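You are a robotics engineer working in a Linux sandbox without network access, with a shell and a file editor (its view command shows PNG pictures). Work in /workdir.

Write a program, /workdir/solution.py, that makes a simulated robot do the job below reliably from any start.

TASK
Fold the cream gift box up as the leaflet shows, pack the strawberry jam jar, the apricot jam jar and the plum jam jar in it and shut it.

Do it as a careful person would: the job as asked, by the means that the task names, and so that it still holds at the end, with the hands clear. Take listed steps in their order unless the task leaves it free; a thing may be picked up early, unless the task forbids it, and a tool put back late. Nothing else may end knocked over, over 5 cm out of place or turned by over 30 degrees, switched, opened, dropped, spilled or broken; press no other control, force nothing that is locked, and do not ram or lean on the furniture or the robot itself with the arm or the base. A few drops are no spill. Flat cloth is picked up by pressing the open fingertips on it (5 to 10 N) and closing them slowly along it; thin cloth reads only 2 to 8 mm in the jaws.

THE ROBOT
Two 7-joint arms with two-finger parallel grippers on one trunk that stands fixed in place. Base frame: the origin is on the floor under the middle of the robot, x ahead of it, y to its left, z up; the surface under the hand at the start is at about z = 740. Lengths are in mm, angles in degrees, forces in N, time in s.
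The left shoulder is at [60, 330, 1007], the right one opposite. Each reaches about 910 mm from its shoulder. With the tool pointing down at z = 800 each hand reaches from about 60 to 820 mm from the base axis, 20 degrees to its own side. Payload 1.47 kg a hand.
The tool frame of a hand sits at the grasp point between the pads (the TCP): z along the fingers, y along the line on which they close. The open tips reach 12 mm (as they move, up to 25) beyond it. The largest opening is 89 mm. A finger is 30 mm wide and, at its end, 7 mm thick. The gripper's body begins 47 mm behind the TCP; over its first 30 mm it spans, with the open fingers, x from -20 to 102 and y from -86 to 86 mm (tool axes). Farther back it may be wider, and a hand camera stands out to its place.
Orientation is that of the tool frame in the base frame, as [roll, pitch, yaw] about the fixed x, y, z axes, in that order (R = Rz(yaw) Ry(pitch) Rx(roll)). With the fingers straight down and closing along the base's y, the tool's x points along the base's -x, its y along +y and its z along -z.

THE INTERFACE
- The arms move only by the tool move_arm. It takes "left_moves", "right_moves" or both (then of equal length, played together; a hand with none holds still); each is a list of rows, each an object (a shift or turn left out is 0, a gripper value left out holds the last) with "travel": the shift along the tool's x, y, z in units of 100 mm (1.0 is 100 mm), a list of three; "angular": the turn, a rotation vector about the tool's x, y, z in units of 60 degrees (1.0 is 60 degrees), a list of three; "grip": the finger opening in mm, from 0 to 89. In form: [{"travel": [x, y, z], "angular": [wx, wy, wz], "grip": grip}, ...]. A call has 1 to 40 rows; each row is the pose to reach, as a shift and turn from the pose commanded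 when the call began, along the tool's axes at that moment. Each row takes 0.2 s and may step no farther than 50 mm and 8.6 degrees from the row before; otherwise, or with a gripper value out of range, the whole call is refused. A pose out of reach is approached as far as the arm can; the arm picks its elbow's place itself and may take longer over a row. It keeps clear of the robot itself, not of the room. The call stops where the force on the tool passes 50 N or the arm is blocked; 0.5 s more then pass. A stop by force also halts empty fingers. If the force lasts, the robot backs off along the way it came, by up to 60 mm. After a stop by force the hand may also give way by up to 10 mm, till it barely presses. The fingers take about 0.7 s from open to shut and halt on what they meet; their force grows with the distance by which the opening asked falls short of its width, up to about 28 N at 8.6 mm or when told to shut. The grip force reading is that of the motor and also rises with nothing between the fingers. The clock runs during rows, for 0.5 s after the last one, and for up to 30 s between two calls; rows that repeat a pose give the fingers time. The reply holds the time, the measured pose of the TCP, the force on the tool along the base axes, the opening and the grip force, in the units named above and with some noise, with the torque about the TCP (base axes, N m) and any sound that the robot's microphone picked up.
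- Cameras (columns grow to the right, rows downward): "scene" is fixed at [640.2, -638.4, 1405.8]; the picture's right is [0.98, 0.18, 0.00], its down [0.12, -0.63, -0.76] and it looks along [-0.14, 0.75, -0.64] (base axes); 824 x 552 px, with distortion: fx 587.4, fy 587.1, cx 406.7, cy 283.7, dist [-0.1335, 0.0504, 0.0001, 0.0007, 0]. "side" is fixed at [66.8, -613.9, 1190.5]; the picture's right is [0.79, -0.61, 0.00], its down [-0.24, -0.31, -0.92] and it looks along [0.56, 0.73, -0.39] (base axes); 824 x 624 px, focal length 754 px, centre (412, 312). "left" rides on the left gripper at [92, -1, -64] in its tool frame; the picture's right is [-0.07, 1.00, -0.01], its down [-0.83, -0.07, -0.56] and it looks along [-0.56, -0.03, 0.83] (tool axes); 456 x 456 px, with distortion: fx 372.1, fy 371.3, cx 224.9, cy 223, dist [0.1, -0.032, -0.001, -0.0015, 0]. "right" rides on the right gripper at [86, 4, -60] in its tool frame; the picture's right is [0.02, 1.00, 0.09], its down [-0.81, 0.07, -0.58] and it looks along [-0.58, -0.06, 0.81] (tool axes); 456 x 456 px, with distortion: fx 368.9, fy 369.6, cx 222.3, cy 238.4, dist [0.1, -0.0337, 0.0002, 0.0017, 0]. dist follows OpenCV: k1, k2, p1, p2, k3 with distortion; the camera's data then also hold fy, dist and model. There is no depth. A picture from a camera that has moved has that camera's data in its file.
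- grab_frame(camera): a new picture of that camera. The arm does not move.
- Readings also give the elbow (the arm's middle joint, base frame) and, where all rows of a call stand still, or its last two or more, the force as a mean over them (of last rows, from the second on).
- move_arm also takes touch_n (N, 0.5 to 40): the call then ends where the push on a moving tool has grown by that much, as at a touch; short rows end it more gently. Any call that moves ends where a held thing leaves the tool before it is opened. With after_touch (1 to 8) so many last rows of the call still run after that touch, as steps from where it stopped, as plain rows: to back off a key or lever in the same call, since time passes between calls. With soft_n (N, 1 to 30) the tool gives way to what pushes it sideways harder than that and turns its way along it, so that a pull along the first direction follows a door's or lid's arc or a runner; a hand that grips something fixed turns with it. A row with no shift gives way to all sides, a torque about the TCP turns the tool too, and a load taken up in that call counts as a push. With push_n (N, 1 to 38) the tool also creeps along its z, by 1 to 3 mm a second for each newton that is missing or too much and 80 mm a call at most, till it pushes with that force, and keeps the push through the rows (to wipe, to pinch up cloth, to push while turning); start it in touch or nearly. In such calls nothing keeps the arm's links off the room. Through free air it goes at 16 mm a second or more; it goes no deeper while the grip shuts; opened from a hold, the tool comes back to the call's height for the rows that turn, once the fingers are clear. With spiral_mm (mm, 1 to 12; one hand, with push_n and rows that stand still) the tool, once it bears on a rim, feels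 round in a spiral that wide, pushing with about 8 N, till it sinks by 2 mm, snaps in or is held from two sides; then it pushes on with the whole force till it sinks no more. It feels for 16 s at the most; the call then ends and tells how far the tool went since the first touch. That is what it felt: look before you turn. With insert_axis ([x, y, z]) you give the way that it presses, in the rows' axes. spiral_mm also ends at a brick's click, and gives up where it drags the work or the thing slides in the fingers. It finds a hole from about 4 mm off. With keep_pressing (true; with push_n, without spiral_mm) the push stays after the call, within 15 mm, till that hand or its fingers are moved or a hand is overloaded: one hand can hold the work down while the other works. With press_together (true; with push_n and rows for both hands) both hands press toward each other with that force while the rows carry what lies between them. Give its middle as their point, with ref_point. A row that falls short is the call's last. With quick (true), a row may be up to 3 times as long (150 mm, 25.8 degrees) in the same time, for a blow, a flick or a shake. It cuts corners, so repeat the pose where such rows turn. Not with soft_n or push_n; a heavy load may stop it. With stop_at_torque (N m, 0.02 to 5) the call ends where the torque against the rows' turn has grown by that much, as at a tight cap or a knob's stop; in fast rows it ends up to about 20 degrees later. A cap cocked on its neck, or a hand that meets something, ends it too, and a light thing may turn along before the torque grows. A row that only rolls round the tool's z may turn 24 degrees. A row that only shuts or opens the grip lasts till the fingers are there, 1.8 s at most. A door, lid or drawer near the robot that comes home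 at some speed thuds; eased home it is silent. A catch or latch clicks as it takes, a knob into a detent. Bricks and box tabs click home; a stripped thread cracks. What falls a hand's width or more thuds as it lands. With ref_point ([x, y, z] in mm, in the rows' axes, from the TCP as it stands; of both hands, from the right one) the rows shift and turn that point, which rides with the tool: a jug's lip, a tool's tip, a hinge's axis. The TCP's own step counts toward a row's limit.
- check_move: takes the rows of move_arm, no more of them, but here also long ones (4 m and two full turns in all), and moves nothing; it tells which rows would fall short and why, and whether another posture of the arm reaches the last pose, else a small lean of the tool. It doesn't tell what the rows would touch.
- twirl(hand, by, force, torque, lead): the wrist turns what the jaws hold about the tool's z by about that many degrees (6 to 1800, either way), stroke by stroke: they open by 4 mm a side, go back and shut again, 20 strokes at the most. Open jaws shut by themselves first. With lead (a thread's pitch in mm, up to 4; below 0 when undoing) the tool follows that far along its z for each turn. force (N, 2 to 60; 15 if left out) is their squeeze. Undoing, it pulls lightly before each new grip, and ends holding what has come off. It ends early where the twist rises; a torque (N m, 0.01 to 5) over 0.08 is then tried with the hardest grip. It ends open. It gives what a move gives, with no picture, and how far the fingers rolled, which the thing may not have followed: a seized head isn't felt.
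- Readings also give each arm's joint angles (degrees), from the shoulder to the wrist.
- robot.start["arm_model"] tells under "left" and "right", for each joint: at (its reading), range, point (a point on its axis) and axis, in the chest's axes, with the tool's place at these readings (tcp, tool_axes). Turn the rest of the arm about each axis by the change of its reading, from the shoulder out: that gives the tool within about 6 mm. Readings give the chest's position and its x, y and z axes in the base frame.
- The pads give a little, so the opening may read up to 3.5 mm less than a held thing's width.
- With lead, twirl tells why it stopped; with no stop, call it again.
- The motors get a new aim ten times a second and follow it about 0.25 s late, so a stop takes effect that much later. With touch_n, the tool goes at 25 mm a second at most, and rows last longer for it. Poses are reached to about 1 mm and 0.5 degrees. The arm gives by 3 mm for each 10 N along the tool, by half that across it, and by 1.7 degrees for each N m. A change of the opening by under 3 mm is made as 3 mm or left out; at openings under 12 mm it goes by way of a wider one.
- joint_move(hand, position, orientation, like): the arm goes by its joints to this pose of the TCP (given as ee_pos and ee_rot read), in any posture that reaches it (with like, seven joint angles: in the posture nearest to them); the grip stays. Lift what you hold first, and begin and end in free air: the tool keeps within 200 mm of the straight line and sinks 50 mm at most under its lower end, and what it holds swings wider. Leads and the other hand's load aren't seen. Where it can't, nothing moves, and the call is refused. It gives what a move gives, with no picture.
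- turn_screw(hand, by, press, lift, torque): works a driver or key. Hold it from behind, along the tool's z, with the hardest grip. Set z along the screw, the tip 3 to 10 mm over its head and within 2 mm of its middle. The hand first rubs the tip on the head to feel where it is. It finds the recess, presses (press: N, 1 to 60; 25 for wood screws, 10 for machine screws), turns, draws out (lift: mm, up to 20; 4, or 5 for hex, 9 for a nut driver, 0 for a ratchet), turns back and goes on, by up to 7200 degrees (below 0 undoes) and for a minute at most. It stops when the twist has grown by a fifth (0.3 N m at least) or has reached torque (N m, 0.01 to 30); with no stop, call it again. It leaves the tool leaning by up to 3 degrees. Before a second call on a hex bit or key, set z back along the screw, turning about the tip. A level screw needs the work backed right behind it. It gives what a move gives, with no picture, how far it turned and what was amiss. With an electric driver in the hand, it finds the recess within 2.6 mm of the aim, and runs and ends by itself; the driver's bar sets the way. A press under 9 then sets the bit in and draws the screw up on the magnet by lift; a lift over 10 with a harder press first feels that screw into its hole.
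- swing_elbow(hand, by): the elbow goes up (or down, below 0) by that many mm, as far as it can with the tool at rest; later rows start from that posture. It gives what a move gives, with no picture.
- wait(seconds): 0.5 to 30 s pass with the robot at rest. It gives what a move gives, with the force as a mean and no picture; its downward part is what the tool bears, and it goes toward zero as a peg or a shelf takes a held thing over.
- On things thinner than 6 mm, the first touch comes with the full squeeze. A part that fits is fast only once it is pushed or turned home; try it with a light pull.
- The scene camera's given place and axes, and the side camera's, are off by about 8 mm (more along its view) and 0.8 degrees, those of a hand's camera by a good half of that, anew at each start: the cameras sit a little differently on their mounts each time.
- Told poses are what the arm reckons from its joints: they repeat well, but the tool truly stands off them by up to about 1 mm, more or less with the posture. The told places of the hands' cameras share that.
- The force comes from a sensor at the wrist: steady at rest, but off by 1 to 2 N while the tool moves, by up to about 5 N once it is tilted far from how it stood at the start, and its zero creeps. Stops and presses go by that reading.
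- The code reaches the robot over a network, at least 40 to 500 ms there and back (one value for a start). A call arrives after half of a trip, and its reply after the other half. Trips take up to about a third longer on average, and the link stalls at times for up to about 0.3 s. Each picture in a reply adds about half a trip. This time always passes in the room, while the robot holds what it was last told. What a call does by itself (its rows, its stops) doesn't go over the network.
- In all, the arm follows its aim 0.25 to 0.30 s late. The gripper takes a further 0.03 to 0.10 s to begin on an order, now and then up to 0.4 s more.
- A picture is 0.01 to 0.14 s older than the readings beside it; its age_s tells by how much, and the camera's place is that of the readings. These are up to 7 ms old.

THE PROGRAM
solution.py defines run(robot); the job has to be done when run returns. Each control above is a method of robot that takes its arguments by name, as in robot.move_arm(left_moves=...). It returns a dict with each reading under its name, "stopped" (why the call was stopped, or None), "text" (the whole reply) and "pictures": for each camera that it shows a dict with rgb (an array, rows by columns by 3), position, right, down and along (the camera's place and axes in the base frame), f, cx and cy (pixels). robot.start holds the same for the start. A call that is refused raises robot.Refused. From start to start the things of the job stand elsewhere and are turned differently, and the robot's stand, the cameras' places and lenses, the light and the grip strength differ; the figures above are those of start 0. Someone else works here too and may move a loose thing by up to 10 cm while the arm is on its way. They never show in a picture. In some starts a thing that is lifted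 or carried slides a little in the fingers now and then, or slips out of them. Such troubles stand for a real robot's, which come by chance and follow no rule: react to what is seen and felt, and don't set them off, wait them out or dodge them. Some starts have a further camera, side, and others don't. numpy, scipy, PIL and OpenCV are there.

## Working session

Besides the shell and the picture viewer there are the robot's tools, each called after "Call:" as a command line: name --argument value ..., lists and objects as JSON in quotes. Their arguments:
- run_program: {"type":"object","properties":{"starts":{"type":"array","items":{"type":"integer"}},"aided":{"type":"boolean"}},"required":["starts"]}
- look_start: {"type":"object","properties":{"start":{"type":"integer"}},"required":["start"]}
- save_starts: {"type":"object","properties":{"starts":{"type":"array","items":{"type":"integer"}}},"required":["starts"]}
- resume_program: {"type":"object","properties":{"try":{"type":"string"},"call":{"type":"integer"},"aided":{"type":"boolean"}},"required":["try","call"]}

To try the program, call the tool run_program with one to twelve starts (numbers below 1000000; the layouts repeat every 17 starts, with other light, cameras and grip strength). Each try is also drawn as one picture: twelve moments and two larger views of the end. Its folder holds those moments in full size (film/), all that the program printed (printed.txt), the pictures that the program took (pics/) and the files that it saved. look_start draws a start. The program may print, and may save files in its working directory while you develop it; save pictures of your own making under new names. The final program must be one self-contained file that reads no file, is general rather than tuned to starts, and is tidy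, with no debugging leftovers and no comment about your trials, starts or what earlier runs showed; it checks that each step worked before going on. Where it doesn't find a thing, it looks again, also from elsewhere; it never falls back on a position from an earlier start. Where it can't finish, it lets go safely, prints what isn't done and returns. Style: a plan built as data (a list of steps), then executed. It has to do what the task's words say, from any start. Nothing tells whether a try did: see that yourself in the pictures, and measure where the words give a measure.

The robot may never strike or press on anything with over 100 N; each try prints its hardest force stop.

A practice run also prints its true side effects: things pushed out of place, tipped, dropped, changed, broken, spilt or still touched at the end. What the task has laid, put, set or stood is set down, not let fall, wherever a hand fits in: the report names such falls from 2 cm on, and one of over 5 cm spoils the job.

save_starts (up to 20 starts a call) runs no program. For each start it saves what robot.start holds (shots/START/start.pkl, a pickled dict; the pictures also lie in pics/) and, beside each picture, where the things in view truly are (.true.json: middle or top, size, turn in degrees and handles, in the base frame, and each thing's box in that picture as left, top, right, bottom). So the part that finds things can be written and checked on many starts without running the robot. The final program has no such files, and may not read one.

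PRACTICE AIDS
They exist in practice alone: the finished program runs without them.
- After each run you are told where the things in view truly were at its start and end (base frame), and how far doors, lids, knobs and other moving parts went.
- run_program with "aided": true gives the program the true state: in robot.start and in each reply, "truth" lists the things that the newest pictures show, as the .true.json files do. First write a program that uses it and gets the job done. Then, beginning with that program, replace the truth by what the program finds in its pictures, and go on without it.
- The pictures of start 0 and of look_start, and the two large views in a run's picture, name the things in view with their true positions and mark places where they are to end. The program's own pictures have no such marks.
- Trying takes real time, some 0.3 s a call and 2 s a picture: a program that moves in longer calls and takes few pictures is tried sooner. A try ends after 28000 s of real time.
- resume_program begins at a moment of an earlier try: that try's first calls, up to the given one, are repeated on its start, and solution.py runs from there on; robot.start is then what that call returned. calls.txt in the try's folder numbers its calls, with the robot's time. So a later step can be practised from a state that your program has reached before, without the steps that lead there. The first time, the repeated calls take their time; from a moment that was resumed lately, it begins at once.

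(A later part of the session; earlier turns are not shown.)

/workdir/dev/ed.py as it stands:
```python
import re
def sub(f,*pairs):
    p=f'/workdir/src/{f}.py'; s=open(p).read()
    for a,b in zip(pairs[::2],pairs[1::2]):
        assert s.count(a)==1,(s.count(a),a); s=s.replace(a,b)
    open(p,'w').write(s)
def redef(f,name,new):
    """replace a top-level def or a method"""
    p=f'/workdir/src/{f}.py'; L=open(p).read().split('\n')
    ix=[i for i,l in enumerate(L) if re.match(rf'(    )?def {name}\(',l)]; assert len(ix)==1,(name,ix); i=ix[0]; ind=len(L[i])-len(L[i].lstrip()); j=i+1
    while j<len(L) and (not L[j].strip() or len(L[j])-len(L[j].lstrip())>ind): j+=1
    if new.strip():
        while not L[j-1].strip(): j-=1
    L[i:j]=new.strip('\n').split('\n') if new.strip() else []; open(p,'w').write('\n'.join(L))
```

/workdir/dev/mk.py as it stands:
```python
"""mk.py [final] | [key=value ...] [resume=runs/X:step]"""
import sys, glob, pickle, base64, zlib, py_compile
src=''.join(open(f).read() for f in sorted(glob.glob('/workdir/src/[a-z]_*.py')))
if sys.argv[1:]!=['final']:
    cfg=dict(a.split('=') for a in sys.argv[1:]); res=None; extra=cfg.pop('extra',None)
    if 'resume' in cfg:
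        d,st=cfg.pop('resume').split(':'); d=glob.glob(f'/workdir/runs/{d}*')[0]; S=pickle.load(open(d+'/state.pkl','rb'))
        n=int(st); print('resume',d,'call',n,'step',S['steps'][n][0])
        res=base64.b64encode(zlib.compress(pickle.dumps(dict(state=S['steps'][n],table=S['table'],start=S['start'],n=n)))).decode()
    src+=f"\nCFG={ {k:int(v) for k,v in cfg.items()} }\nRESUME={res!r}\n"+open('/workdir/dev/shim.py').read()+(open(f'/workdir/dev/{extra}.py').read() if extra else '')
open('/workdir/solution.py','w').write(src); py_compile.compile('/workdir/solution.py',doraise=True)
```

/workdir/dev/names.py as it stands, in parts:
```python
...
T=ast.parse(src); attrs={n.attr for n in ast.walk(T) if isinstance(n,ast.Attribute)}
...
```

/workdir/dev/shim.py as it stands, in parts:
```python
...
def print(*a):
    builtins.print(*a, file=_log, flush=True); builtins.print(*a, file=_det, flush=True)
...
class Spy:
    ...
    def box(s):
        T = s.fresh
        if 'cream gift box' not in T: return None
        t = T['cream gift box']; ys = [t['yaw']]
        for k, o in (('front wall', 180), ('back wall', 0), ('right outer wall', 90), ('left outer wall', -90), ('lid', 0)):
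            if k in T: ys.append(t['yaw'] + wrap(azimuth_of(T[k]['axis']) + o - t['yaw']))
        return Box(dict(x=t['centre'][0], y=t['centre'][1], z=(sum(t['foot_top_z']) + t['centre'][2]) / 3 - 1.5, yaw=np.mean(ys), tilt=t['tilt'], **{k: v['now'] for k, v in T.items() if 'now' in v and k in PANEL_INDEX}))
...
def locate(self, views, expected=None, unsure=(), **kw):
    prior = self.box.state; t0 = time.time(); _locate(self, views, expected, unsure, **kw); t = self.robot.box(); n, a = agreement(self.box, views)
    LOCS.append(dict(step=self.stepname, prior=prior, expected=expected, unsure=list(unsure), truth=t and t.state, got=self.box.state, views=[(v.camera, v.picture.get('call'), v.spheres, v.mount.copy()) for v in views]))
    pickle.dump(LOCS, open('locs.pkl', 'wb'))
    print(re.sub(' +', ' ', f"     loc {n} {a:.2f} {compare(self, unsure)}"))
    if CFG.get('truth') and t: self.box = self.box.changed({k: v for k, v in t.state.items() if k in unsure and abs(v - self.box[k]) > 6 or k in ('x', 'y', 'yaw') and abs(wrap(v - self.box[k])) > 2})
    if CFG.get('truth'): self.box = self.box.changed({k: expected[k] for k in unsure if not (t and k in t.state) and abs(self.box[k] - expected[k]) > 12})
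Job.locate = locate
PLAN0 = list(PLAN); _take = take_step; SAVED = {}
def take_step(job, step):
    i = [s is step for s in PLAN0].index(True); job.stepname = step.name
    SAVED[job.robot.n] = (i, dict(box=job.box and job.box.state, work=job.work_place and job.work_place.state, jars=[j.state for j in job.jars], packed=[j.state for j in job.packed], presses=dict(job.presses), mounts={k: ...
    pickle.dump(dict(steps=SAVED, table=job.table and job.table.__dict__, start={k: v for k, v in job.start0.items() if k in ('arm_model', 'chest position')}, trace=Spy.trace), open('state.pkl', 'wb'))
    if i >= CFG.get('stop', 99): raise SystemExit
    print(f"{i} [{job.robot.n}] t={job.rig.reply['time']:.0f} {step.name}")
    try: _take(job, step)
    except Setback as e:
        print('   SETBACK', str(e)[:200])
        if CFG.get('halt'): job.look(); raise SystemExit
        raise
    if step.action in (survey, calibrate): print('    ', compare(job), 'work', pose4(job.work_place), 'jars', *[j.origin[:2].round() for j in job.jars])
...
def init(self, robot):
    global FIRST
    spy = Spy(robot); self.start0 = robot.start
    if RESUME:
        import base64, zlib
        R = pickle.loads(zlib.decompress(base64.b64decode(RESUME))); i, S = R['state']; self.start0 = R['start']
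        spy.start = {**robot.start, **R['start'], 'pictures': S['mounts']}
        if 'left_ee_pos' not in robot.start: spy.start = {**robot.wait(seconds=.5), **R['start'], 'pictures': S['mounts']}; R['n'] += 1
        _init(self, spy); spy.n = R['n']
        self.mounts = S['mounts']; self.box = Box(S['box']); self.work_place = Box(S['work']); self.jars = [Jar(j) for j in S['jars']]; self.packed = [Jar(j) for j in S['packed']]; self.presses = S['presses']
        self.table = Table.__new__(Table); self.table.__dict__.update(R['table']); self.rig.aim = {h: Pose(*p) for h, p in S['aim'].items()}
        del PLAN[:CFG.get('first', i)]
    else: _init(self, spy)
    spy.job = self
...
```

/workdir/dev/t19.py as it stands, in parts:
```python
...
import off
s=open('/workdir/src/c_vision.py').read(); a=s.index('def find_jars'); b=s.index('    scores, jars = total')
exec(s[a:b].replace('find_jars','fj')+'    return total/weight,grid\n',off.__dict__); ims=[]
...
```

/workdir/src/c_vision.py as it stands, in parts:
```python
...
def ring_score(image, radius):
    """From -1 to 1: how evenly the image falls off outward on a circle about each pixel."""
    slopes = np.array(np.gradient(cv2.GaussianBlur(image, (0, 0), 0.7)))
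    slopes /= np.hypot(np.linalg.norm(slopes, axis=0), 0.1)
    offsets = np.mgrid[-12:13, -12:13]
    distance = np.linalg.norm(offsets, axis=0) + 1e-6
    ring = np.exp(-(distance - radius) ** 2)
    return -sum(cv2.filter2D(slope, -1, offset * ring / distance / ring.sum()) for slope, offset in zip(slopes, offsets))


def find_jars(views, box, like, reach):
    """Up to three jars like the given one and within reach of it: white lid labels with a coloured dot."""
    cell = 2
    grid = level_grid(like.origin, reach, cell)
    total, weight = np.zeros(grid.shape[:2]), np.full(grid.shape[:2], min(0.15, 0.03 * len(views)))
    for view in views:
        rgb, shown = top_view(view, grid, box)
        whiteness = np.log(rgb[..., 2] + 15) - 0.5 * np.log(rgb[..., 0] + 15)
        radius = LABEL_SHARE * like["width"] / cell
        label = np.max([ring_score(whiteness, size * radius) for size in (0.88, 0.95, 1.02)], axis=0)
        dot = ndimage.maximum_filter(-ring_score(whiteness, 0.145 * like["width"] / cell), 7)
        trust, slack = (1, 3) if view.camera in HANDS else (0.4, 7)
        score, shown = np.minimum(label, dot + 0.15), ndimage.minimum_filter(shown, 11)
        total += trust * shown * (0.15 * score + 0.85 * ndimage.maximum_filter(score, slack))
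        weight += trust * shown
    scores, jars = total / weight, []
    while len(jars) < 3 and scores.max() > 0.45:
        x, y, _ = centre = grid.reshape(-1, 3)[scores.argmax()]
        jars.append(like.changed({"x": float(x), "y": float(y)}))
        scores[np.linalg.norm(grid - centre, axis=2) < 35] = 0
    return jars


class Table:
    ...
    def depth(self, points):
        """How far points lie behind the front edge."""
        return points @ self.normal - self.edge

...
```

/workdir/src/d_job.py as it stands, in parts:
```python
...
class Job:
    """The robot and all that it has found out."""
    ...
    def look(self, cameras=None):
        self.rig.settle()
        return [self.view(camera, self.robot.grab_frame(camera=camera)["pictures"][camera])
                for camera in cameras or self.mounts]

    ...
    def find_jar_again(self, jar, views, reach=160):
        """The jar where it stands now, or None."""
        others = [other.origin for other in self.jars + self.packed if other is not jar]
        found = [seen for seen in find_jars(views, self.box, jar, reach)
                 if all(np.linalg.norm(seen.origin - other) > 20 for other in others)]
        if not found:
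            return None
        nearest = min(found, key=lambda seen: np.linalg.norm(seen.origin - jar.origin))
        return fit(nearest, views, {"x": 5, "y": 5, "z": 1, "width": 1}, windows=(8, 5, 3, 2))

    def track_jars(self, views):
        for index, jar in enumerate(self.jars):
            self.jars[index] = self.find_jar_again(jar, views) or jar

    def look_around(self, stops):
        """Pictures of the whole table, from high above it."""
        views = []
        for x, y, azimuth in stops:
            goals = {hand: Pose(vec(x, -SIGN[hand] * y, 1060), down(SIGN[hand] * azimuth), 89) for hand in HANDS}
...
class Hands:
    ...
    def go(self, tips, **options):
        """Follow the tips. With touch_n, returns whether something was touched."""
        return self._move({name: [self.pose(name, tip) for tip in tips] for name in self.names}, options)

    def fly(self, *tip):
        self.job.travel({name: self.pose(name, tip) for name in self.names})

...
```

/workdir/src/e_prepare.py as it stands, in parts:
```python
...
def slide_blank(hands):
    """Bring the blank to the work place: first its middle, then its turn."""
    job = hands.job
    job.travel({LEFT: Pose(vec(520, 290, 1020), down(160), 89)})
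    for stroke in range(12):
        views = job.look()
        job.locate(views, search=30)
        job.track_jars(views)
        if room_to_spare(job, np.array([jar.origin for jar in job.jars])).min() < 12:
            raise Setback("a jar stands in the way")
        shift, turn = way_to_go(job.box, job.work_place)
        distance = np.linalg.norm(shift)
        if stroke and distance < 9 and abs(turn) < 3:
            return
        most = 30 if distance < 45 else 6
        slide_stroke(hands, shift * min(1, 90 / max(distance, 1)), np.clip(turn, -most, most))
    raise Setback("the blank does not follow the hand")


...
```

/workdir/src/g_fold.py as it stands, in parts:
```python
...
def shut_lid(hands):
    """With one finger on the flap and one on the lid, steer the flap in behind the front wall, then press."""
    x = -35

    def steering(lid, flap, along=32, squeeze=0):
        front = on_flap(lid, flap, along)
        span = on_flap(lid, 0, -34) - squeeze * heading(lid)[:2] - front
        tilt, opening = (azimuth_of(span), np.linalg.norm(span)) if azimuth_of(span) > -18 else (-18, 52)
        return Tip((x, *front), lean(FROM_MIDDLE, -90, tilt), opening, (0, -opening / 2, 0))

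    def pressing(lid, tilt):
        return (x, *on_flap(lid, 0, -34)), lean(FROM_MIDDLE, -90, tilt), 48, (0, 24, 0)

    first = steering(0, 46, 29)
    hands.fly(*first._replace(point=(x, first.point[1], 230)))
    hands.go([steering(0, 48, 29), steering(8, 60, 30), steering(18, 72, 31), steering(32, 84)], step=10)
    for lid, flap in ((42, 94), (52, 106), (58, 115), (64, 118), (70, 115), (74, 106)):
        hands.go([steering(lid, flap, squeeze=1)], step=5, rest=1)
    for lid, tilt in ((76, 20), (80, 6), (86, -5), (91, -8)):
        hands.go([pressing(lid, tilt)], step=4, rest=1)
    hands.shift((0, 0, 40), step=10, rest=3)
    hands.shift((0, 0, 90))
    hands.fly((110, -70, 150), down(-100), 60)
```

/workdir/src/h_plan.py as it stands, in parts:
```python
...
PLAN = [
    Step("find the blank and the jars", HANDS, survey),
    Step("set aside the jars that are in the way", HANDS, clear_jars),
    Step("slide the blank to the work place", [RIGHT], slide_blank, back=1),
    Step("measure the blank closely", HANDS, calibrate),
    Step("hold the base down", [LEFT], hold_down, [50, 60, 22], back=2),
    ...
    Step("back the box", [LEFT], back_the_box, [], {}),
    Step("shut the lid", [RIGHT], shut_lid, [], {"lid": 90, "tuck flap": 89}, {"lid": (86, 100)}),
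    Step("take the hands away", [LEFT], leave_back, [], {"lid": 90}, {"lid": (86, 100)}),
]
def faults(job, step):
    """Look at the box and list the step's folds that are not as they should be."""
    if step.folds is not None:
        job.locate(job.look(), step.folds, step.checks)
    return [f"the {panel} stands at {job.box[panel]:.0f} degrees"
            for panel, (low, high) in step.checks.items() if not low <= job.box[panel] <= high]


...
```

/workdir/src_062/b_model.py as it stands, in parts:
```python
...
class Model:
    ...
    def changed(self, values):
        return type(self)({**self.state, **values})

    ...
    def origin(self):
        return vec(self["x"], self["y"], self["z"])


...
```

View /workdir/dev/v/out.png

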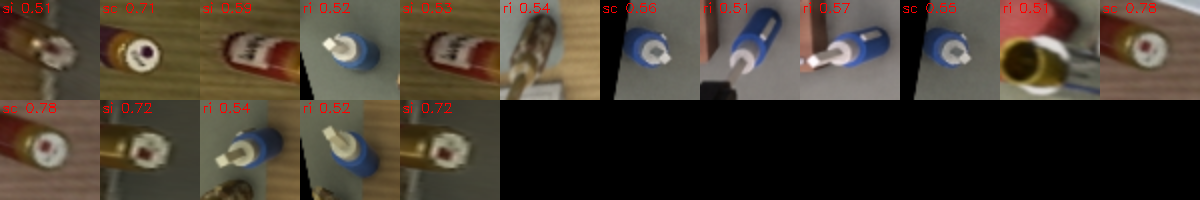

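```bash
cd /workdir && python3 - <<'E'
import sys; sys.path.insert(0,'/workdir/dev')
from ed import *
sub('c_vision','scores.max() > 0.45','scores.max() > 0.55',
'''    return -sum(cv2.filter2D(slope, -1, offset * ring / distance / ring.sum()) for slope, offset in zip(slopes, offsets))''',
'''    kernels = offsets * ring / distance / ring.sum()
    return -sum(cv2.filter2D(slope, -1, kernel) for slope, kernel in zip(slopes, kernels))''')
sub('d_job','''        found = [seen for seen in find_jars(views, self.box, jar, reach)
                 if all(''','''        found = [seen for seen in find_jars(views, self.box, jar, reach)
                 if self.table.depth(seen.origin) > 0 and all(''')
redef('d_job','track_jars','''
    def track_jars(self, views):
        """Note the new places of jars that have been moved."""
        for index, jar in enumerate(self.jars):
            seen = self.find_jar_again(jar, views)
            if seen and np.linalg.norm(seen.origin - jar.origin) > 20:
                self.jars[index] = jar.changed({"x": seen["x"], "y": seen["y"]})
''')
sub('h_plan','''        job.locate(job.look(), step.folds, step.checks)
''','''        views = job.look()
        job.locate(views, step.folds, step.checks)
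        job.track_jars(views)
''','''{"lid": 90, "tuck flap": 89}, {"lid": (86, 100)}''','''{"lid": 90, "tuck flap": 89}, {"lid": (85, 100)}''','''{"lid": 90}, {"lid": (86, 100)}''','''{"lid": 90}, {"lid": (83, 100)}, back=2''')
sub('g_fold','''    first = steering(0, 46, 29)
    hands.fly(*first._replace(point=(x, first.point[1], 230)))
    hands.go([steering(0, 48, 29), steering(8, 60, 30), steering(18, 72, 31), steering(32, 84)], step=10)
    for lid, flap in ((42, 94), (52, 106), (58, 115), (64, 118), (70, 115), (74, 106)):
        hands.go([steering(lid, flap, squeeze=1)], step=5, rest=1)
''','''    if hands.box["lid"] > 76:
        hands.fly(*pressing(55, 20))
    else:
        first = steering(0, 46, 29)
        hands.fly(*first._replace(point=(x, first.point[1], 230)))
        hands.go([steering(0, 48, 29), steering(8, 60, 30), steering(18, 72, 31), steering(32, 84)], step=10)
        for lid, flap in ((42, 94), (52, 106), (58, 115), (64, 118), (70, 115), (74, 106)):
            hands.go([steering(lid, flap, squeeze=1)], step=5, rest=1)
''')
s=open('dev/shim.py').read()
s=s.replace("PLAN0 = list(PLAN);","""_track = Job.track_jars
def track(self, views):
    old = list(self.jars); _track(self, views)
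    for a, b in zip(old, self.jars):
        if a is not b: print('   JAR moved', a.origin[:2].round(), b.origin[:2].round(), [t['centre'][:2] for k, t in self.robot.T.items() if 'jam jar' in k])
Job.track_jars = track
PLAN0 = list(PLAN);""").replace("presses=dict(job.presses),","presses=dict(job.presses), rolled=set(job.rolled),").replace("self.presses = S['presses']","self.presses = S['presses']; self.rolled = S.get('rolled', set())")
open('dev/shim.py','w').write(s)
E
python3 dev/names.py | grep -v "unused local"; (cd dev; python3 kin.py 6 8); python3 dev/mk.py
```

```text
unused set()
unused methods []
long lines [903, 1680]
8 r raise_wall  j7:176@10,174@15,171@14
```

Call:
run_program --starts '[5,7,13,14,1,3,6,8]' --aided true

```text
start 5: the program ran to its end; ended at 1100 s after 702 calls; force stops 0; side effects: none; picture: runs/063_start5/film.png
truly, at the start (base frame, mm): cream gift box middle [412.0, 33.0, 745.0], turned -90.0 degrees; strawberry jam jar middle [427.0, 409.0, 763.0], turned -43.0 degrees; cream gift box inside top [416.0, 33.0, 746.0], turned -90.0 degrees; apricot jam jar middle [534.0, 313.0, 763.0], turned -121.0 degrees; plum jam jar middle [614.0, 370.0, 763.0], turned 37.0 degrees; cream gift box right outer wall middle [412.0, -90.0, 745.0], turned to -0.0 degrees (shut 90.0, open 0.0); cream gift box right front ear middle [327.0, -82.0, 745.0], turned to -0.0 degrees (shut 90.0, open 0.0); cream gift box front wall middle [327.0, 33.0, 745.0], turned to 0.0 degrees (shut 90.0, open 0.0); cream gift box right wall top middle [411.0, -122.0, 745.0], turned to 0.0 degrees (shut 90.0, open 0.0); cream gift box right back ear middle [496.0, -83.0, 745.0], turned to 0.0 degrees (shut 90.0, open 0.0); cream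 gift box back wall middle [498.0, 32.0, 745.0], turned to -0.0 degrees (shut 90.0, open 0.0); cream gift box right inner wall middle [411.0, -154.0, 745.0], turned to 0.0 degrees (shut 90.0, open 0.0); cream gift box left outer wall middle [413.0, 155.0, 745.0], turned to -0.0 degrees (shut 90.0, open 0.0); cream gift box left front ear middle [329.0, 148.0, 745.0], turned to -0.0 degrees (shut 90.0, open 0.0); cream gift box right lid wing middle [582.0, -71.0, 745.0], turned to 0.0 degrees (shut 90.0, open 0.0); cream gift box lid middle [582.0, 32.0, 745.0], turned to -0.0 degrees (shut 90.0, open 0.0)
truly, at the end (base frame, mm): cream gift box middle [429.0, 103.0, 745.0], turned -92.0 degrees; strawberry jam jar middle [411.0, 139.0, 766.0], turned -156.0 degrees; plum jam jar middle [408.0, 67.0, 766.0], turned -13.0 degrees; cream gift box left back ear middle [463.0, 192.0, 772.0], turned to 89.5 degrees (shut 90.0, open 0.0); cream gift box left outer wall middle [432.0, 197.0, 774.0], turned to 89.5 degrees (shut 90.0, open 0.0); cream gift box left inner wall middle [432.0, 190.0, 774.0], turned to 89.4 degrees (shut 90.0, open 0.0); cream gift box lid middle [439.0, 103.0, 835.0], turned to 52.7 degrees (shut 90.0, open 0.0); cream gift box back wall middle [485.0, 101.0, 774.0], turned to 91.3 degrees (shut 90.0, open 0.0); cream gift box tuck flap middle [370.0, 105.0, 861.0], turned to 49.9 degrees (shut 90.0, open 0.0); cream gift box front wall middle [372.0, 105.0, 773.0], turned to 90.3 degrees (shut 90.0, open 0.0); cream gift box right lid wing middle [424.0, 22.0, 818.0], turned to 91.4 degrees (shut 90.0, open 0.0); cream gift box right wall top middle [426.0, 13.0, 803.0], turned to 89.7 degrees (shut 90.0, open 0.0); cream gift box right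 outer wall middle [426.0, 10.0, 774.0], turned to 89.5 degrees (shut 90.0, open 0.0); thrust ring middle [420.0, -295.0, 748.0], turned -104.0 degrees; gift box leaflet middle [819.0, -13.0, 876.0], turned -84.0 degrees; mixer handle middle [348.0, -378.0, 761.0], turned -3.0 degrees
truly, parts that move: cream gift box right outer wall turns from 90 (shut) to 0 (open) degrees: -0 at the start, -1.5 to 90.5 on the way, 89.5 at the end; cream gift box right front ear turns from 90 (shut) to 0 (open) degrees: -0 at the start, -74.8 to 157.3 on the way, 89.5 at the end; cream gift box front wall turns from 90 (shut) to 0 (open) degrees: 0 at the start, 0 to 161.6 on the way, 90.3 at the end; cream gift box right wall top turns from 90 (shut) to 0 (open) degrees: 0 at the start, 0 to 99.2 on the way, 89.7 at the end; cream gift box right back ear turns from 90 (shut) to 0 (open) degrees: 0 at the start, -78.8 to 154.4 on the way, 89.5 at the end; cream gift box back wall turns from 90 (shut) to 0 (open) degrees: -0 at the start, -0 to 162.9 on the way, 91.3 at the end; cream gift box right inner wall turns from 90 (shut) to 0 (open) degrees: 0 at the start, 0 to 109.7 on the way, 89.6 at the end; cream gift box left outer wall turns from 90 (shut) to 0 (open) degrees: -0 at the start, -0 to 90.4 on the way, 89.5 at the end

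start 7: the program ran to its end; ended at 1076 s after 684 calls; force stops 0; side effects: none; picture: runs/063_start7/film.png
truly, at the start (base frame, mm): cream gift box middle [569.0, 92.0, 744.0], turned -162.0 degrees; strawberry jam jar middle [521.0, 297.0, 762.0], turned 81.0 degrees; cream gift box inside top [570.0, 89.0, 746.0], turned -162.0 degrees; apricot jam jar middle [462.0, 267.0, 762.0], turned -169.0 degrees; plum jam jar middle [683.0, 302.0, 762.0], turned -32.0 degrees; cream gift box right back ear middle [486.0, -23.0, 744.0], turned to 0.0 degrees (shut 90.0, open 0.0); cream gift box right outer wall middle [452.0, 54.0, 744.0], turned to -0.0 degrees (shut 90.0, open 0.0); cream gift box right wall top middle [421.0, 44.0, 744.0], turned to 0.0 degrees (shut 90.0, open 0.0); cream gift box right inner wall middle [391.0, 34.0, 744.0], turned to 0.0 degrees (shut 90.0, open 0.0); cream gift box right lid wing middle [523.0, -102.0, 744.0], turned to 0.0 degrees (shut 90.0, open 0.0); cream gift box back wall middle [595.0, 11.0, 744.0], turned to -0.0 degrees (shut 90.0, open 0.0); cream gift box right front ear middle [433.0, 137.0, 744.0], turned to -0.0 degrees (shut 90.0, open 0.0); cream gift box lid middle [621.0, -69.0, 744.0], turned to -0.0 degrees (shut 90.0, open 0.0); cream gift box front wall middle [542.0, 173.0, 744.0], turned to 0.0 degrees (shut 90.0, open 0.0); cream gift box tuck flap middle [646.0, -145.0, 744.0], turned to -0.0 degrees (shut 90.0, open 0.0); cream gift box left back ear middle [704.0, 48.0, 744.0], turned to 0.0 degrees (shut 90.0, open 0.0)
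truly, at the end (base frame, mm): cream gift box middle [449.0, 56.0, 744.0], turned -93.0 degrees; strawberry jam jar middle [438.0, 93.0, 765.0], turned 37.0 degrees; apricot jam jar middle [434.0, 20.0, 765.0], turned 123.0 degrees; cream gift box right lid wing middle [443.0, -25.0, 817.0], turned to 89.9 degrees (shut 90.0, open 0.0); cream gift box tuck flap middle [390.0, 59.0, 862.0], turned to 43.4 degrees (shut 90.0, open 0.0); cream gift box right wall top middle [445.0, -34.0, 802.0], turned to 91.1 degrees (shut 90.0, open 0.0); cream gift box right front ear middle [414.0, -32.0, 772.0], turned to 89.5 degrees (shut 90.0, open 0.0); cream gift box lid middle [460.0, 56.0, 834.0], turned to 53.4 degrees (shut 90.0, open 0.0); cream gift box right outer wall middle [445.0, -37.0, 774.0], turned to 89.5 degrees (shut 90.0, open 0.0); cream gift box right inner wall middle [445.0, -30.0, 774.0], turned to 88.2 degrees (shut 90.0, open 0.0); cream gift box left lid wing middle [451.0, 139.0, 817.0], turned to 89.4 degrees (shut 90.0, open 0.0); cream gift box left wall top middle [454.0, 147.0, 802.0], turned to 91.0 degrees (shut 90.0, open 0.0); cream gift box front wall middle [393.0, 59.0, 773.0], turned to 90.6 degrees (shut 90.0, open 0.0); cream gift box left outer wall middle [454.0, 150.0, 774.0], turned to 89.5 degrees (shut 90.0, open 0.0); cream gift box left inner wall middle [454.0, 143.0, 774.0], turned to 88.2 degrees (shut 90.0, open 0.0); cream gift box back wall middle [505.0, 54.0, 774.0], turned to 91.3 degrees (shut 90.0, open 0.0)
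truly, parts that move: cream gift box right back ear turns from 90 (shut) to 0 (open) degrees: 0 at the start, -78.8 to 155.9 on the way, 89.5 at the end; cream gift box right outer wall turns from 90 (shut) to 0 (open) degrees: -0 at the start, -0.4 to 90.5 on the way, 89.5 at the end; cream gift box right wall top turns from 90 (shut) to 0 (open) degrees: 0 at the start, 0 to 99.2 on the way, 91.1 at the end; cream gift box right inner wall turns from 90 (shut) to 0 (open) degrees: 0 at the start, 0 to 109.2 on the way, 88.2 at the end; cream gift box right lid wing turns from 90 (shut) to 0 (open) degrees: 0 at the start, -1.7 to 171.2 on the way, 89.9 at the end; cream gift box back wall turns from 90 (shut) to 0 (open) degrees: -0 at the start, -0.2 to 163.3 on the way, 91.3 at the end; cream gift box right front ear turns from 90 (shut) to 0 (open) degrees: -0 at the start, -76.7 to 160.1 on the way, 89.5 at the end; cream gift box lid turns from 90 (shut) to 0 (open) degrees: -0 at the start, -1.6 to 86.4 on the way, 53.4 at the end

start 13: the program ran to its end; ended at 849 s after 628 calls; force stops 0; side effects: none; picture: runs/063_start13/film.png
truly, at the start (base frame, mm): cream gift box middle [326.0, -33.0, 750.0], turned -102.0 degrees; strawberry jam jar middle [362.0, 363.0, 768.0], turned -145.0 degrees; cream gift box inside top [330.0, -33.0, 752.0], turned -102.0 degrees; apricot jam jar middle [420.0, 300.0, 768.0], turned 34.0 degrees; plum jam jar middle [537.0, 166.0, 768.0], turned -91.0 degrees; cream gift box lid middle [491.0, -69.0, 750.0], turned to -0.0 degrees (shut 90.0, open 0.0); cream gift box back wall middle [410.0, -51.0, 750.0], turned to -0.0 degrees (shut 90.0, open 0.0); cream gift box right lid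 wing middle [470.0, -170.0, 750.0], turned to 0.0 degrees (shut 90.0, open 0.0); cream gift box right back ear middle [383.0, -163.0, 750.0], turned to 0.0 degrees (shut 90.0, open 0.0); cream gift box tuck flap middle [570.0, -87.0, 750.0], turned to -0.0 degrees (shut 90.0, open 0.0); cream gift box left lid wing middle [515.0, 31.0, 750.0], turned to 0.0 degrees (shut 90.0, open 0.0); cream gift box left back ear middle [433.0, 61.0, 750.0], turned to 0.0 degrees (shut 90.0, open 0.0); cream gift box right outer wall middle [300.0, -152.0, 750.0], turned to -0.0 degrees (shut 90.0, open 0.0); cream gift box right wall top middle [293.0, -184.0, 750.0], turned to 0.0 degrees (shut 90.0, open 0.0); cream gift box left outer wall middle [353.0, 87.0, 750.0], turned to -0.0 degrees (shut 90.0, open 0.0); cream gift box right inner wall middle [286.0, -215.0, 750.0], turned to 0.0 degrees (shut 90.0, open 0.0)
truly, at the end (base frame, mm): cream gift box middle [415.0, 18.0, 750.0], turned -89.0 degrees; cream gift box right wall top middle [416.0, -73.0, 808.0], turned to 91.3 degrees (shut 90.0, open 0.0); cream gift box right front ear middle [384.0, -73.0, 778.0], turned to 89.5 degrees (shut 90.0, open 0.0); cream gift box right lid wing middle [416.0, -64.0, 785.0], turned to 90.2 degrees (shut 90.0, open 0.0); cream gift box right outer wall middle [416.0, -76.0, 779.0], turned to 89.5 degrees (shut 90.0, open 0.0); cream gift box right inner wall middle [416.0, -69.0, 779.0], turned to 88.0 degrees (shut 90.0, open 0.0); cream gift box left wall top middle [413.0, 108.0, 808.0], turned to 91.1 degrees (shut 90.0, open 0.0); cream gift box lid middle [415.0, 18.0, 806.0], turned to 90.7 degrees (shut 90.0, open 0.0); cream gift box front wall middle [358.0, 17.0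, 779.0], turned to 89.1 degrees (shut 90.0, open 0.0); cream gift box tuck flap middle [361.0, 17.0, 779.0], turned to 88.9 degrees (shut 90.0, open 0.0); cream gift box left outer wall middle [413.0, 111.0, 779.0], turned to 89.5 degrees (shut 90.0, open 0.0); cream gift box left lid wing middle [413.0, 100.0, 785.0], turned to 88.9 degrees (shut 90.0, open 0.0); cream gift box left inner wall middle [413.0, 104.0, 779.0], turned to 88.2 degrees (shut 90.0, open 0.0); cream gift box back wall middle [470.0, 18.0, 779.0], turned to 91.3 degrees (shut 90.0, open 0.0); new cartridge middle [456.0, -343.0, 787.0], turned -60.0 degrees; cartridge middle [512.0, -375.0, 787.0], turned -97.0 degrees
truly, parts that move: cream gift box lid turns from 90 (shut) to 0 (open) degrees: -0 at the start, -1.5 to 90.7 on the way, 90.7 at the end; cream gift box back wall turns from 90 (shut) to 0 (open) degrees: -0 at the start, -0 to 163.2 on the way, 91.3 at the end; cream gift box right lid wing turns from 90 (shut) to 0 (open) degrees: 0 at the start, -1.1 to 172 on the way, 90.2 at the end; cream gift box right back ear turns from 90 (shut) to 0 (open) degrees: 0 at the start, -78.8 to 154.1 on the way, 89.5 at the end; cream gift box tuck flap turns from 90 (shut) to 0 (open) degrees: -0 at the start, -0.8 to 107.6 on the way, 88.9 at the end; cream gift box left lid wing turns from 90 (shut) to 0 (open) degrees: 0 at the start, -0.4 to 167.5 on the way, 88.9 at the end; cream gift box left back ear turns from 90 (shut) to 0 (open) degrees: 0 at the start, -78.8 to 155.1 on the way, 89.5 at the end; cream gift box right outer wall turns from 90 (shut) to 0 (open) degrees: -0 at the start, -0 to 90.5 on the way, 89.5 at the end

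start 14: the program ran to its end; ended at 717 s after 452 calls; force stops 0; side effects: none; picture: runs/063_start14/film.png
truly, at the start (base frame, mm): cream gift box middle [606.0, -123.0, 739.0], turned -99.0 degrees; strawberry jam jar middle [602.0, 316.0, 755.0], turned -27.0 degrees; cream gift box inside top [609.0, -124.0, 740.0], turned -99.0 degrees; apricot jam jar middle [742.0, 116.0, 755.0], turned 26.0 degrees; plum jam jar middle [545.0, 191.0, 755.0], turned 169.0 degrees; cream gift box back wall middle [690.0, -137.0, 739.0], turned to -0.0 degrees (shut 90.0, open 0.0); cream gift box right outer wall middle [586.0, -244.0, 739.0], turned to 0.2 degrees (shut 90.0, open 0.0); cream gift box right back ear middle [670.0, -250.0, 739.0], turned to -0.0 degrees (shut 90.0, open 0.0); cream gift box right wall top middle [580.0, -276.0, 739.0], turned to 0.0 degrees (shut 90.0, open 0.0); cream gift box front wall middle [521.0, -109.0, 739.0], turned to 0.0 degrees (shut 90.0, open 0.0); cream gift box right front ear middle [504.0, -223.0, 739.0], turned to -0.0 degrees (shut 90.0, open 0.0); cream gift box right inner wall middle [575.0, -307.0, 739.0], turned to 0.0 degrees (shut 90.0, open 0.0); cream gift box lid middle [773.0, -150.0, 739.0], turned to 0.0 degrees (shut 90.0, open 0.0); cream gift box right lid wing middle [757.0, -252.0, 739.0], turned to 0.0 degrees (shut 90.0, open 0.0); cream gift box left back ear middle [707.0, -23.0, 739.0], turned to 0.0 degrees (shut 90.0, open 0.0); cream gift box left outer wall middle [625.0, -2.0, 739.0], turned to -0.0 degrees (shut 90.0, open 0.0)
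truly, at the end (base frame, mm): cream gift box middle [521.0, 3.0, 739.0], turned -98.0 degrees; strawberry jam jar middle [631.0, 337.0, 755.0], turned -25.0 degrees; cream gift box inside top [524.0, 2.0, 740.0], turned -98.0 degrees; apricot jam jar middle [746.0, 161.0, 755.0], turned 30.0 degrees; plum jam jar middle [478.0, 355.0, 755.0], turned -146.0 degrees; cream gift box left wall top middle [533.0, 92.0, 797.0], turned to 87.0 degrees (shut 90.0, open 0.0); cream gift box left lid wing middle [593.0, 97.0, 852.0], turned to 0.0 degrees (shut 90.0, open 0.0); cream gift box left inner wall middle [532.0, 88.0, 768.0], turned to 92.3 degrees (shut 90.0, open 0.0); cream gift box left outer wall middle [533.0, 96.0, 768.0], turned to 89.5 degrees (shut 90.0, open 0.0); cream gift box left front ear middle [501.0, 96.0, 766.0], turned to 89.5 degrees (shut 90.0, open 0.0); cream gift box left back ear middle [564.0, 88.0, 766.0], turned to 89.5 degrees (shut 90.0, open 0.0); cream gift box lid middle [579.0, -5.0, 852.0], turned to -1.3 degrees (shut 90.0, open 0.0); cream gift box tuck flap middle [581.0, -5.0, 932.0], turned to 1.0 degrees (shut 90.0, open 0.0); cream gift box front wall middle [464.0, 11.0, 767.0], turned to 89.5 degrees (shut 90.0, open 0.0); cream gift box back wall middle [577.0, -5.0, 768.0], turned to 89.5 degrees (shut 90.0, open 0.0); cream gift box right wall top middle [508.0, -87.0, 797.0], turned to 91.0 degrees (shut 90.0, open 0.0)
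truly, parts that move: cream gift box back wall turns from 90 (shut) to 0 (open) degrees: -0 at the start, -0 to 163.2 on the way, 89.5 at the end; cream gift box right outer wall turns from 90 (shut) to 0 (open) degrees: 0.2 at the start, -0 to 90.4 on the way, 89.5 at the end; cream gift box right back ear turns from 90 (shut) to 0 (open) degrees: -0 at the start, -78.8 to 156.1 on the way, 85.3 at the end; cream gift box right wall top turns from 90 (shut) to 0 (open) degrees: 0 at the start, 0 to 98.8 on the way, 91 at the end; cream gift box front wall turns from 90 (shut) to 0 (open) degrees: 0 at the start, 0 to 162 on the way, 89.5 at the end; cream gift box right front ear turns from 90 (shut) to 0 (open) degrees: -0 at the start, -75.9 to 159.8 on the way, 89.5 at the end; cream gift box right inner wall turns from 90 (shut) to 0 (open) degrees: 0 at the start, 0 to 108.6 on the way, 88.3 at the end; cream gift box lid turns from 90 (shut) to 0 (open) degrees: 0 at the start, -1.4 to 10.8 on the way, -1.3 at the end

start 1: the program ran to its end; ended at 1139 s after 762 calls; force stops 0; side effects: none; picture: runs/063_start1/film.png
truly, at the start (base frame, mm): cream gift box middle [474.0, -67.0, 737.0], turned -167.0 degrees; strawberry jam jar middle [620.0, 97.0, 754.0], turned -87.0 degrees; cream gift box inside top [475.0, -71.0, 738.0], turned -167.0 degrees; apricot jam jar middle [505.0, 171.0, 754.0], turned 65.0 degrees; plum jam jar middle [455.0, 208.0, 754.0], turned -17.0 degrees; cream gift box left front ear middle [567.0, 40.0, 737.0], turned to -0.0 degrees (shut 90.0, open 0.0); cream gift box back wall middle [493.0, -151.0, 737.0], turned to 0.0 degrees (shut 90.0, open 0.0); cream gift box right back ear middle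 [381.0, -175.0, 737.0], turned to -0.0 degrees (shut 90.0, open 0.0); cream gift box right outer wall middle [354.0, -95.0, 737.0], turned to -0.0 degrees (shut 90.0, open 0.0); cream gift box right lid wing middle [411.0, -257.0, 737.0], turned to 0.0 degrees (shut 90.0, open 0.0); cream gift box lid middle [512.0, -233.0, 737.0], turned to -0.0 degrees (shut 90.0, open 0.0); cream gift box right wall top middle [323.0, -102.0, 737.0], turned to -0.0 degrees (shut 90.0, open 0.0); cream gift box right inner wall middle [292.0, -109.0, 737.0], turned to -0.0 degrees (shut 90.0, open 0.0); cream gift box front wall middle [455.0, 16.0, 737.0], turned to 0.0 degrees (shut 90.0, open 0.0); cream gift box left back ear middle [605.0, -124.0, 737.0], turned to -0.0 degrees (shut 90.0, open 0.0); cream gift box right front ear middle [343.0, -11.0, 737.0], turned to 0.0 degrees (shut 90.0, open 0.0)
truly, at the end (base frame, mm): cream gift box middle [453.0, 18.0, 737.0], turned -91.0 degrees; cream gift box right wall top middle [452.0, -72.0, 795.0], turned to 92.7 degrees (shut 90.0, open 0.0); cream gift box right front ear middle [420.0, -72.0, 765.0], turned to 89.5 degrees (shut 90.0, open 0.0); cream gift box right lid wing middle [452.0, -64.0, 774.0], turned to 90.0 degrees (shut 90.0, open 0.0); cream gift box right outer wall middle [452.0, -75.0, 766.0], turned to 89.5 degrees (shut 90.0, open 0.0); cream gift box right inner wall middle [452.0, -68.0, 766.0], turned to 86.6 degrees (shut 90.0, open 0.0); cream gift box lid middle [453.0, 18.0, 795.0], turned to 88.9 degrees (shut 90.0, open 0.0); cream gift box left wall top middle [454.0, 108.0, 795.0], turned to 89.7 degrees (shut 90.0, open 0.0); cream gift box tuck flap middle [399.0, 19.0, 769.0], turned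 to 90.7 degrees (shut 90.0, open 0.0); cream gift box front wall middle [396.0, 19.0, 765.0], turned to 89.4 degrees (shut 90.0, open 0.0); cream gift box left outer wall middle [454.0, 112.0, 766.0], turned to 89.5 degrees (shut 90.0, open 0.0); cream gift box left lid wing middle [453.0, 100.0, 774.0], turned to 90.4 degrees (shut 90.0, open 0.0); cream gift box back wall middle [509.0, 18.0, 766.0], turned to 91.0 degrees (shut 90.0, open 0.0); cartridge middle [574.0, -356.0, 774.0], turned -99.0 degrees; new cartridge middle [513.0, -393.0, 774.0], turned -44.0 degrees; mixer handle middle [340.0, -451.0, 752.0], turned 31.0 degrees
truly, parts that move: cream gift box left front ear turns from 90 (shut) to 0 (open) degrees: -0 at the start, -77 to 159.9 on the way, 89.5 at the end; cream gift box back wall turns from 90 (shut) to 0 (open) degrees: 0 at the start, 0 to 163 on the way, 91 at the end; cream gift box right back ear turns from 90 (shut) to 0 (open) degrees: -0 at the start, -78.8 to 156 on the way, 89.5 at the end; cream gift box right outer wall turns from 90 (shut) to 0 (open) degrees: -0 at the start, -2.2 to 90.4 on the way, 89.5 at the end; cream gift box right lid wing turns from 90 (shut) to 0 (open) degrees: 0 at the start, -1.9 to 170.4 on the way, 90 at the end; cream gift box lid turns from 90 (shut) to 0 (open) degrees: -0 at the start, -1.7 to 88.9 on the way, 88.9 at the end; cream gift box right wall top turns from 90 (shut) to 0 (open) degrees: -0 at the start, -0 to 99.2 on the way, 92.7 at the end; cream gift box right inner wall turns from 90 (shut) to 0 (open) degrees: -0 at the start, -0 to 109.2 on the way, 86.6 at the end

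start 3: the program ran to its end; ended at 1030 s after 611 calls; force stops 0; side effects: none; picture: runs/063_start3/film.png
truly, at the start (base frame, mm): cream gift box middle [428.0, -1.0, 748.0], turned -84.0 degrees; strawberry jam jar middle [484.0, 277.0, 767.0], turned 33.0 degrees; cream gift box inside top [432.0, -1.0, 750.0], turned -84.0 degrees; apricot jam jar middle [556.0, 214.0, 767.0], turned -111.0 degrees; plum jam jar middle [643.0, 232.0, 767.0], turned -16.0 degrees; cream gift box right outer wall middle [440.0, -123.0, 748.0], turned to -0.0 degrees (shut 90.0, open 0.0); cream gift box right wall top middle [443.0, -156.0, 748.0], turned to 0.0 degrees (shut 90.0, open 0.0); cream gift box right back ear middle [523.0, -107.0, 748.0], turned to 0.0 degrees (shut 90.0, open 0.0); cream gift box right inner wall middle [446.0, -187.0, 748.0], turned to 0.0 degrees (shut 90.0, open 0.0); cream gift box right front ear middle [356.0, -124.0, 748.0], turned to -0.0 degrees (shut 90.0, open 0.0); cream gift box back wall middle [513.0, 7.0, 748.0], turned to -0.0 degrees (shut 90.0, open 0.0); cream gift box front wall middle [343.0, -10.0, 748.0], turned to 0.0 degrees (shut 90.0, open 0.0); cream gift box left inner wall middle [410.0, 184.0, 748.0], turned to 0.0 degrees (shut 90.0, open 0.0); cream gift box right lid wing middle [608.0, -88.0, 748.0], turned to 0.0 degrees (shut 90.0, open 0.0); cream gift box lid middle [597.0, 15.0, 748.0], turned to -0.0 degrees (shut 90.0, open 0.0); cream gift box left wall top middle [413.0, 153.0, 748.0], turned to 0.0 degrees (shut 90.0, open 0.0)
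truly, at the end (base frame, mm): cream gift box middle [449.0, -7.0, 748.0], turned -88.0 degrees; cream gift box right wall top middle [452.0, -97.0, 806.0], turned to 92.6 degrees (shut 90.0, open 0.0); cream gift box right front ear middle [420.0, -99.0, 776.0], turned to 89.5 degrees (shut 90.0, open 0.0); cream gift box right lid wing middle [452.0, -89.0, 785.0], turned to 91.4 degrees (shut 90.0, open 0.0); cream gift box right outer wall middle [452.0, -101.0, 778.0], turned to 89.5 degrees (shut 90.0, open 0.0); cream gift box right inner wall middle [452.0, -94.0, 778.0], turned to 86.6 degrees (shut 90.0, open 0.0); cream gift box left wall top middle [445.0, 83.0, 806.0], turned to 91.0 degrees (shut 90.0, open 0.0); cream gift box lid middle [449.0, -7.0, 806.0], turned to 89.4 degrees (shut 90.0, open 0.0); cream gift box tuck flap middle [395.0, -9.0, 780.0], turned to 90.1 degrees (shut 90.0, open 0.0); cream gift box front wall middle [392.0, -10.0, 777.0], turned to 89.4 degrees (shut 90.0, open 0.0); cream gift box left outer wall middle [445.0, 86.0, 778.0], turned to 89.5 degrees (shut 90.0, open 0.0); cream gift box left lid wing middle [445.0, 74.0, 785.0], turned to 91.6 degrees (shut 90.0, open 0.0); cream gift box left inner wall middle [445.0, 79.0, 778.0], turned to 88.3 degrees (shut 90.0, open 0.0); cream gift box back wall middle [504.0, -5.0, 778.0], turned to 91.0 degrees (shut 90.0, open 0.0); new cartridge middle [383.0, -376.0, 786.0], turned -67.0 degrees; mixer handle middle [284.0, -441.0, 765.0], turned -5.0 degrees
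truly, parts that move: cream gift box right outer wall turns from 90 (shut) to 0 (open) degrees: -0 at the start, -0 to 90.4 on the way, 89.5 at the end; cream gift box right wall top turns from 90 (shut) to 0 (open) degrees: 0 at the start, 0 to 99.3 on the way, 92.6 at the end; cream gift box right back ear turns from 90 (shut) to 0 (open) degrees: 0 at the start, -78.8 to 155.7 on the way, 89.5 at the end; cream gift box right inner wall turns from 90 (shut) to 0 (open) degrees: 0 at the start, 0 to 108.6 on the way, 86.6 at the end; cream gift box right front ear turns from 90 (shut) to 0 (open) degrees: -0 at the start, -77.3 to 159.2 on the way, 89.5 at the end; cream gift box back wall turns from 90 (shut) to 0 (open) degrees: -0 at the start, -0 to 163.3 on the way, 91 at the end; cream gift box front wall turns from 90 (shut) to 0 (open) degrees: 0 at the start, 0 to 162.4 on the way, 89.4 at the end; cream gift box left inner wall turns from 90 (shut) to 0 (open) degrees: 0 at the start, 0 to 109.5 on the way, 88.3 at the end

start 6: the program ran to its end; ended at 950 s after 560 calls; force stops 0; side effects: none; picture: runs/063_start6/film.png
truly, at the start (base frame, mm): cream gift box middle [468.0, -100.0, 737.0], turned -95.0 degrees; strawberry jam jar middle [633.0, 334.0, 754.0], turned -119.0 degrees; cream gift box inside top [472.0, -100.0, 738.0], turned -95.0 degrees; apricot jam jar middle [428.0, 387.0, 754.0], turned -32.0 degrees; plum jam jar middle [647.0, 236.0, 754.0], turned -134.0 degrees; cream gift box front wall middle [383.0, -92.0, 737.0], turned to 0.0 degrees (shut 90.0, open 0.0); cream gift box left outer wall middle [479.0, 22.0, 737.0], turned to -0.0 degrees (shut 90.0, open 0.0); cream gift box back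 wall middle [553.0, -107.0, 737.0], turned to -0.0 degrees (shut 90.0, open 0.0); cream gift box left front ear middle [394.0, 22.0, 737.0], turned to -0.0 degrees (shut 90.0, open 0.0); cream gift box left wall top middle [482.0, 55.0, 737.0], turned to 0.0 degrees (shut 90.0, open 0.0); cream gift box left back ear middle [562.0, 7.0, 737.0], turned to 0.0 degrees (shut 90.0, open 0.0); cream gift box right outer wall middle [457.0, -222.0, 737.0], turned to -0.0 degrees (shut 90.0, open 0.0); cream gift box right front ear middle [374.0, -206.0, 737.0], turned to -0.0 degrees (shut 90.0, open 0.0); cream gift box left inner wall middle [485.0, 86.0, 737.0], turned to 0.0 degrees (shut 90.0, open 0.0); cream gift box right back ear middle [541.0, -222.0, 737.0], turned to 0.0 degrees (shut 90.0, open 0.0); cream gift box right wall top middle [454.0, -254.0, 737.0], turned to 0.0 degrees (shut 90.0, open 0.0)
truly, at the end (base frame, mm): cream gift box middle [454.0, 14.0, 737.0], turned -89.0 degrees; cream gift box right wall top middle [455.0, -76.0, 795.0], turned to 92.7 degrees (shut 90.0, open 0.0); cream gift box right front ear middle [423.0, -77.0, 765.0], turned to 89.5 degrees (shut 90.0, open 0.0); cream gift box right lid wing middle [455.0, -68.0, 772.0], turned to 90.4 degrees (shut 90.0, open 0.0); cream gift box right outer wall middle [455.0, -79.0, 766.0], turned to 89.5 degrees (shut 90.0, open 0.0); cream gift box right inner wall middle [455.0, -72.0, 766.0], turned to 86.6 degrees (shut 90.0, open 0.0); cream gift box lid middle [455.0, 14.0, 794.0], turned to 90.0 degrees (shut 90.0, open 0.0); cream gift box left wall top middle [453.0, 104.0, 795.0], turned to 91.5 degrees (shut 90.0, open 0.0); cream gift box tuck flap middle [400.0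, 13.0, 767.0], turned to 89.5 degrees (shut 90.0, open 0.0); cream gift box front wall middle [397.0, 13.0, 765.0], turned to 89.4 degrees (shut 90.0, open 0.0); cream gift box left outer wall middle [452.0, 108.0, 766.0], turned to 89.5 degrees (shut 90.0, open 0.0); cream gift box left lid wing middle [453.0, 96.0, 772.0], turned to 91.5 degrees (shut 90.0, open 0.0); cream gift box left inner wall middle [453.0, 100.0, 766.0], turned to 87.8 degrees (shut 90.0, open 0.0); cream gift box back wall middle [510.0, 15.0, 766.0], turned to 91.0 degrees (shut 90.0, open 0.0); new cartridge middle [560.0, -350.0, 774.0], turned -49.0 degrees; cartridge middle [651.0, -365.0, 774.0], turned -96.0 degrees
truly, parts that move: cream gift box front wall turns from 90 (shut) to 0 (open) degrees: 0 at the start, 0 to 162.4 on the way, 89.4 at the end; cream gift box left outer wall turns from 90 (shut) to 0 (open) degrees: -0 at the start, -0.1 to 90.4 on the way, 89.5 at the end; cream gift box back wall turns from 90 (shut) to 0 (open) degrees: -0 at the start, -0 to 163 on the way, 91 at the end; cream gift box left front ear turns from 90 (shut) to 0 (open) degrees: -0 at the start, -77.3 to 162.7 on the way, 89.5 at the end; cream gift box left wall top turns from 90 (shut) to 0 (open) degrees: 0 at the start, -0.3 to 93.6 on the way, 91.5 at the end; cream gift box left back ear turns from 90 (shut) to 0 (open) degrees: 0 at the start, -78.8 to 154.2 on the way, 89.5 at the end; cream gift box right outer wall turns from 90 (shut) to 0 (open) degrees: -0 at the start, -0 to 90.4 on the way, 89.5 at the end; cream gift box right front ear turns from 90 (shut) to 0 (open) degrees: -0 at the start, -77.3 to 160.1 on the way, 89.5 at the end

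start 8: the program ran to its end; ended at 1190 s after 781 calls; force stops 0; side effects: none; picture: runs/063_start8/film.png
truly, at the start (base frame, mm): cream gift box middle [473.0, -3.0, 742.0], turned 145.0 degrees; strawberry jam jar middle [641.0, 244.0, 760.0], turned -116.0 degrees; cream gift box inside top [471.0, -6.0, 743.0], turned 145.0 degrees; apricot jam jar middle [494.0, 310.0, 760.0], turned 77.0 degrees; plum jam jar middle [342.0, 334.0, 760.0], turned -30.0 degrees; cream gift box back wall middle [424.0, -73.0, 742.0], turned to -0.0 degrees (shut 90.0, open 0.0); cream gift box left back ear middle [520.0, -137.0, 742.0], turned to 0.0 degrees (shut 90.0, open 0.0); cream gift box lid middle [377.0, -142.0, 742.0], turned to -0.0 degrees (shut 90.0, open 0.0); cream gift box left lid wing middle [461.0, -202.0, 742.0], turned to 0.0 degrees (shut 90.0, open 0.0); cream gift box left outer wall middle [574.0, -72.0, 742.0], turned to -0.0 degrees (shut 90.0, open 0.0); cream gift box left wall top middle [601.0, -91.0, 742.0], turned to 0.0 degrees (shut 90.0, open 0.0); cream gift box right back ear middle [331.0, -7.0, 742.0], turned to -0.0 degrees (shut 90.0, open 0.0); cream gift box right lid wing middle [291.0, -85.0, 742.0], turned to 0.0 degrees (shut 90.0, open 0.0); cream gift box tuck flap middle [331.0, -208.0, 742.0], turned to -0.0 degrees (shut 90.0, open 0.0); cream gift box front wall middle [521.0, 67.0, 742.0], turned to 0.0 degrees (shut 90.0, open 0.0); cream gift box left inner wall middle [627.0, -109.0, 742.0], turned to 0.0 degrees (shut 90.0, open 0.0)
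truly, at the end (base frame, mm): cream gift box middle [449.0, 22.0, 742.0], turned -92.0 degrees; cream gift box right wall top middle [445.0, -69.0, 800.0], turned to 91.4 degrees (shut 90.0, open 0.0); cream gift box right front ear middle [414.0, -67.0, 770.0], turned to 89.5 degrees (shut 90.0, open 0.0); cream gift box right lid wing middle [445.0, -60.0, 779.0], turned to 91.2 degrees (shut 90.0, open 0.0); cream gift box right outer wall middle [445.0, -72.0, 771.0], turned to 89.5 degrees (shut 90.0, open 0.0); cream gift box right inner wall middle [446.0, -65.0, 771.0], turned to 87.9 degrees (shut 90.0, open 0.0); cream gift box lid middle [449.0, 22.0, 800.0], turned to 88.7 degrees (shut 90.0, open 0.0); cream gift box left wall top middle [452.0, 112.0, 800.0], turned to 91.7 degrees (shut 90.0, open 0.0); cream gift box tuck flap middle [395.0, 24.0, 775.0], turned to 90.9 degrees (shut 90.0, open 0.0); cream gift box front wall middle [392.0, 24.0, 771.0], turned to 89.3 degrees (shut 90.0, open 0.0); cream gift box left outer wall middle [452.0, 115.0, 771.0], turned to 89.5 degrees (shut 90.0, open 0.0); cream gift box left lid wing middle [451.0, 104.0, 779.0], turned to 88.8 degrees (shut 90.0, open 0.0); cream gift box left inner wall middle [452.0, 108.0, 771.0], turned to 87.6 degrees (shut 90.0, open 0.0); cream gift box back wall middle [505.0, 20.0, 771.0], turned to 91.1 degrees (shut 90.0, open 0.0); mixer handle middle [371.0, -363.0, 758.0], turned -28.0 degrees; thrust ring middle [466.0, -325.0, 745.0], turned -132.0 degrees
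truly, parts that move: cream gift box back wall turns from 90 (shut) to 0 (open) degrees: -0 at the start, -0 to 163.1 on the way, 91.1 at the end; cream gift box left back ear turns from 90 (shut) to 0 (open) degrees: 0 at the start, -78.8 to 155 on the way, 89.5 at the end; cream gift box lid turns from 90 (shut) to 0 (open) degrees: -0 at the start, -1.4 to 88.7 on the way, 88.7 at the end; cream gift box left lid wing turns from 90 (shut) to 0 (open) degrees: 0 at the start, 0 to 162.9 on the way, 88.8 at the end; cream gift box left outer wall turns from 90 (shut) to 0 (open) degrees: -0 at the start, -0.1 to 90.4 on the way, 89.5 at the end; cream gift box left wall top turns from 90 (shut) to 0 (open) degrees: 0 at the start, -0.3 to 94 on the way, 91.7 at the end; cream gift box right back ear turns from 90 (shut) to 0 (open) degrees: -0 at the start, -78.8 to 156.1 on the way, 89.5 at the end; cream gift box right lid wing turns from 90 (shut) to 0 (open) degrees: 0 at the start, -2.2 to 172 on the way, 91.2 at the end
```

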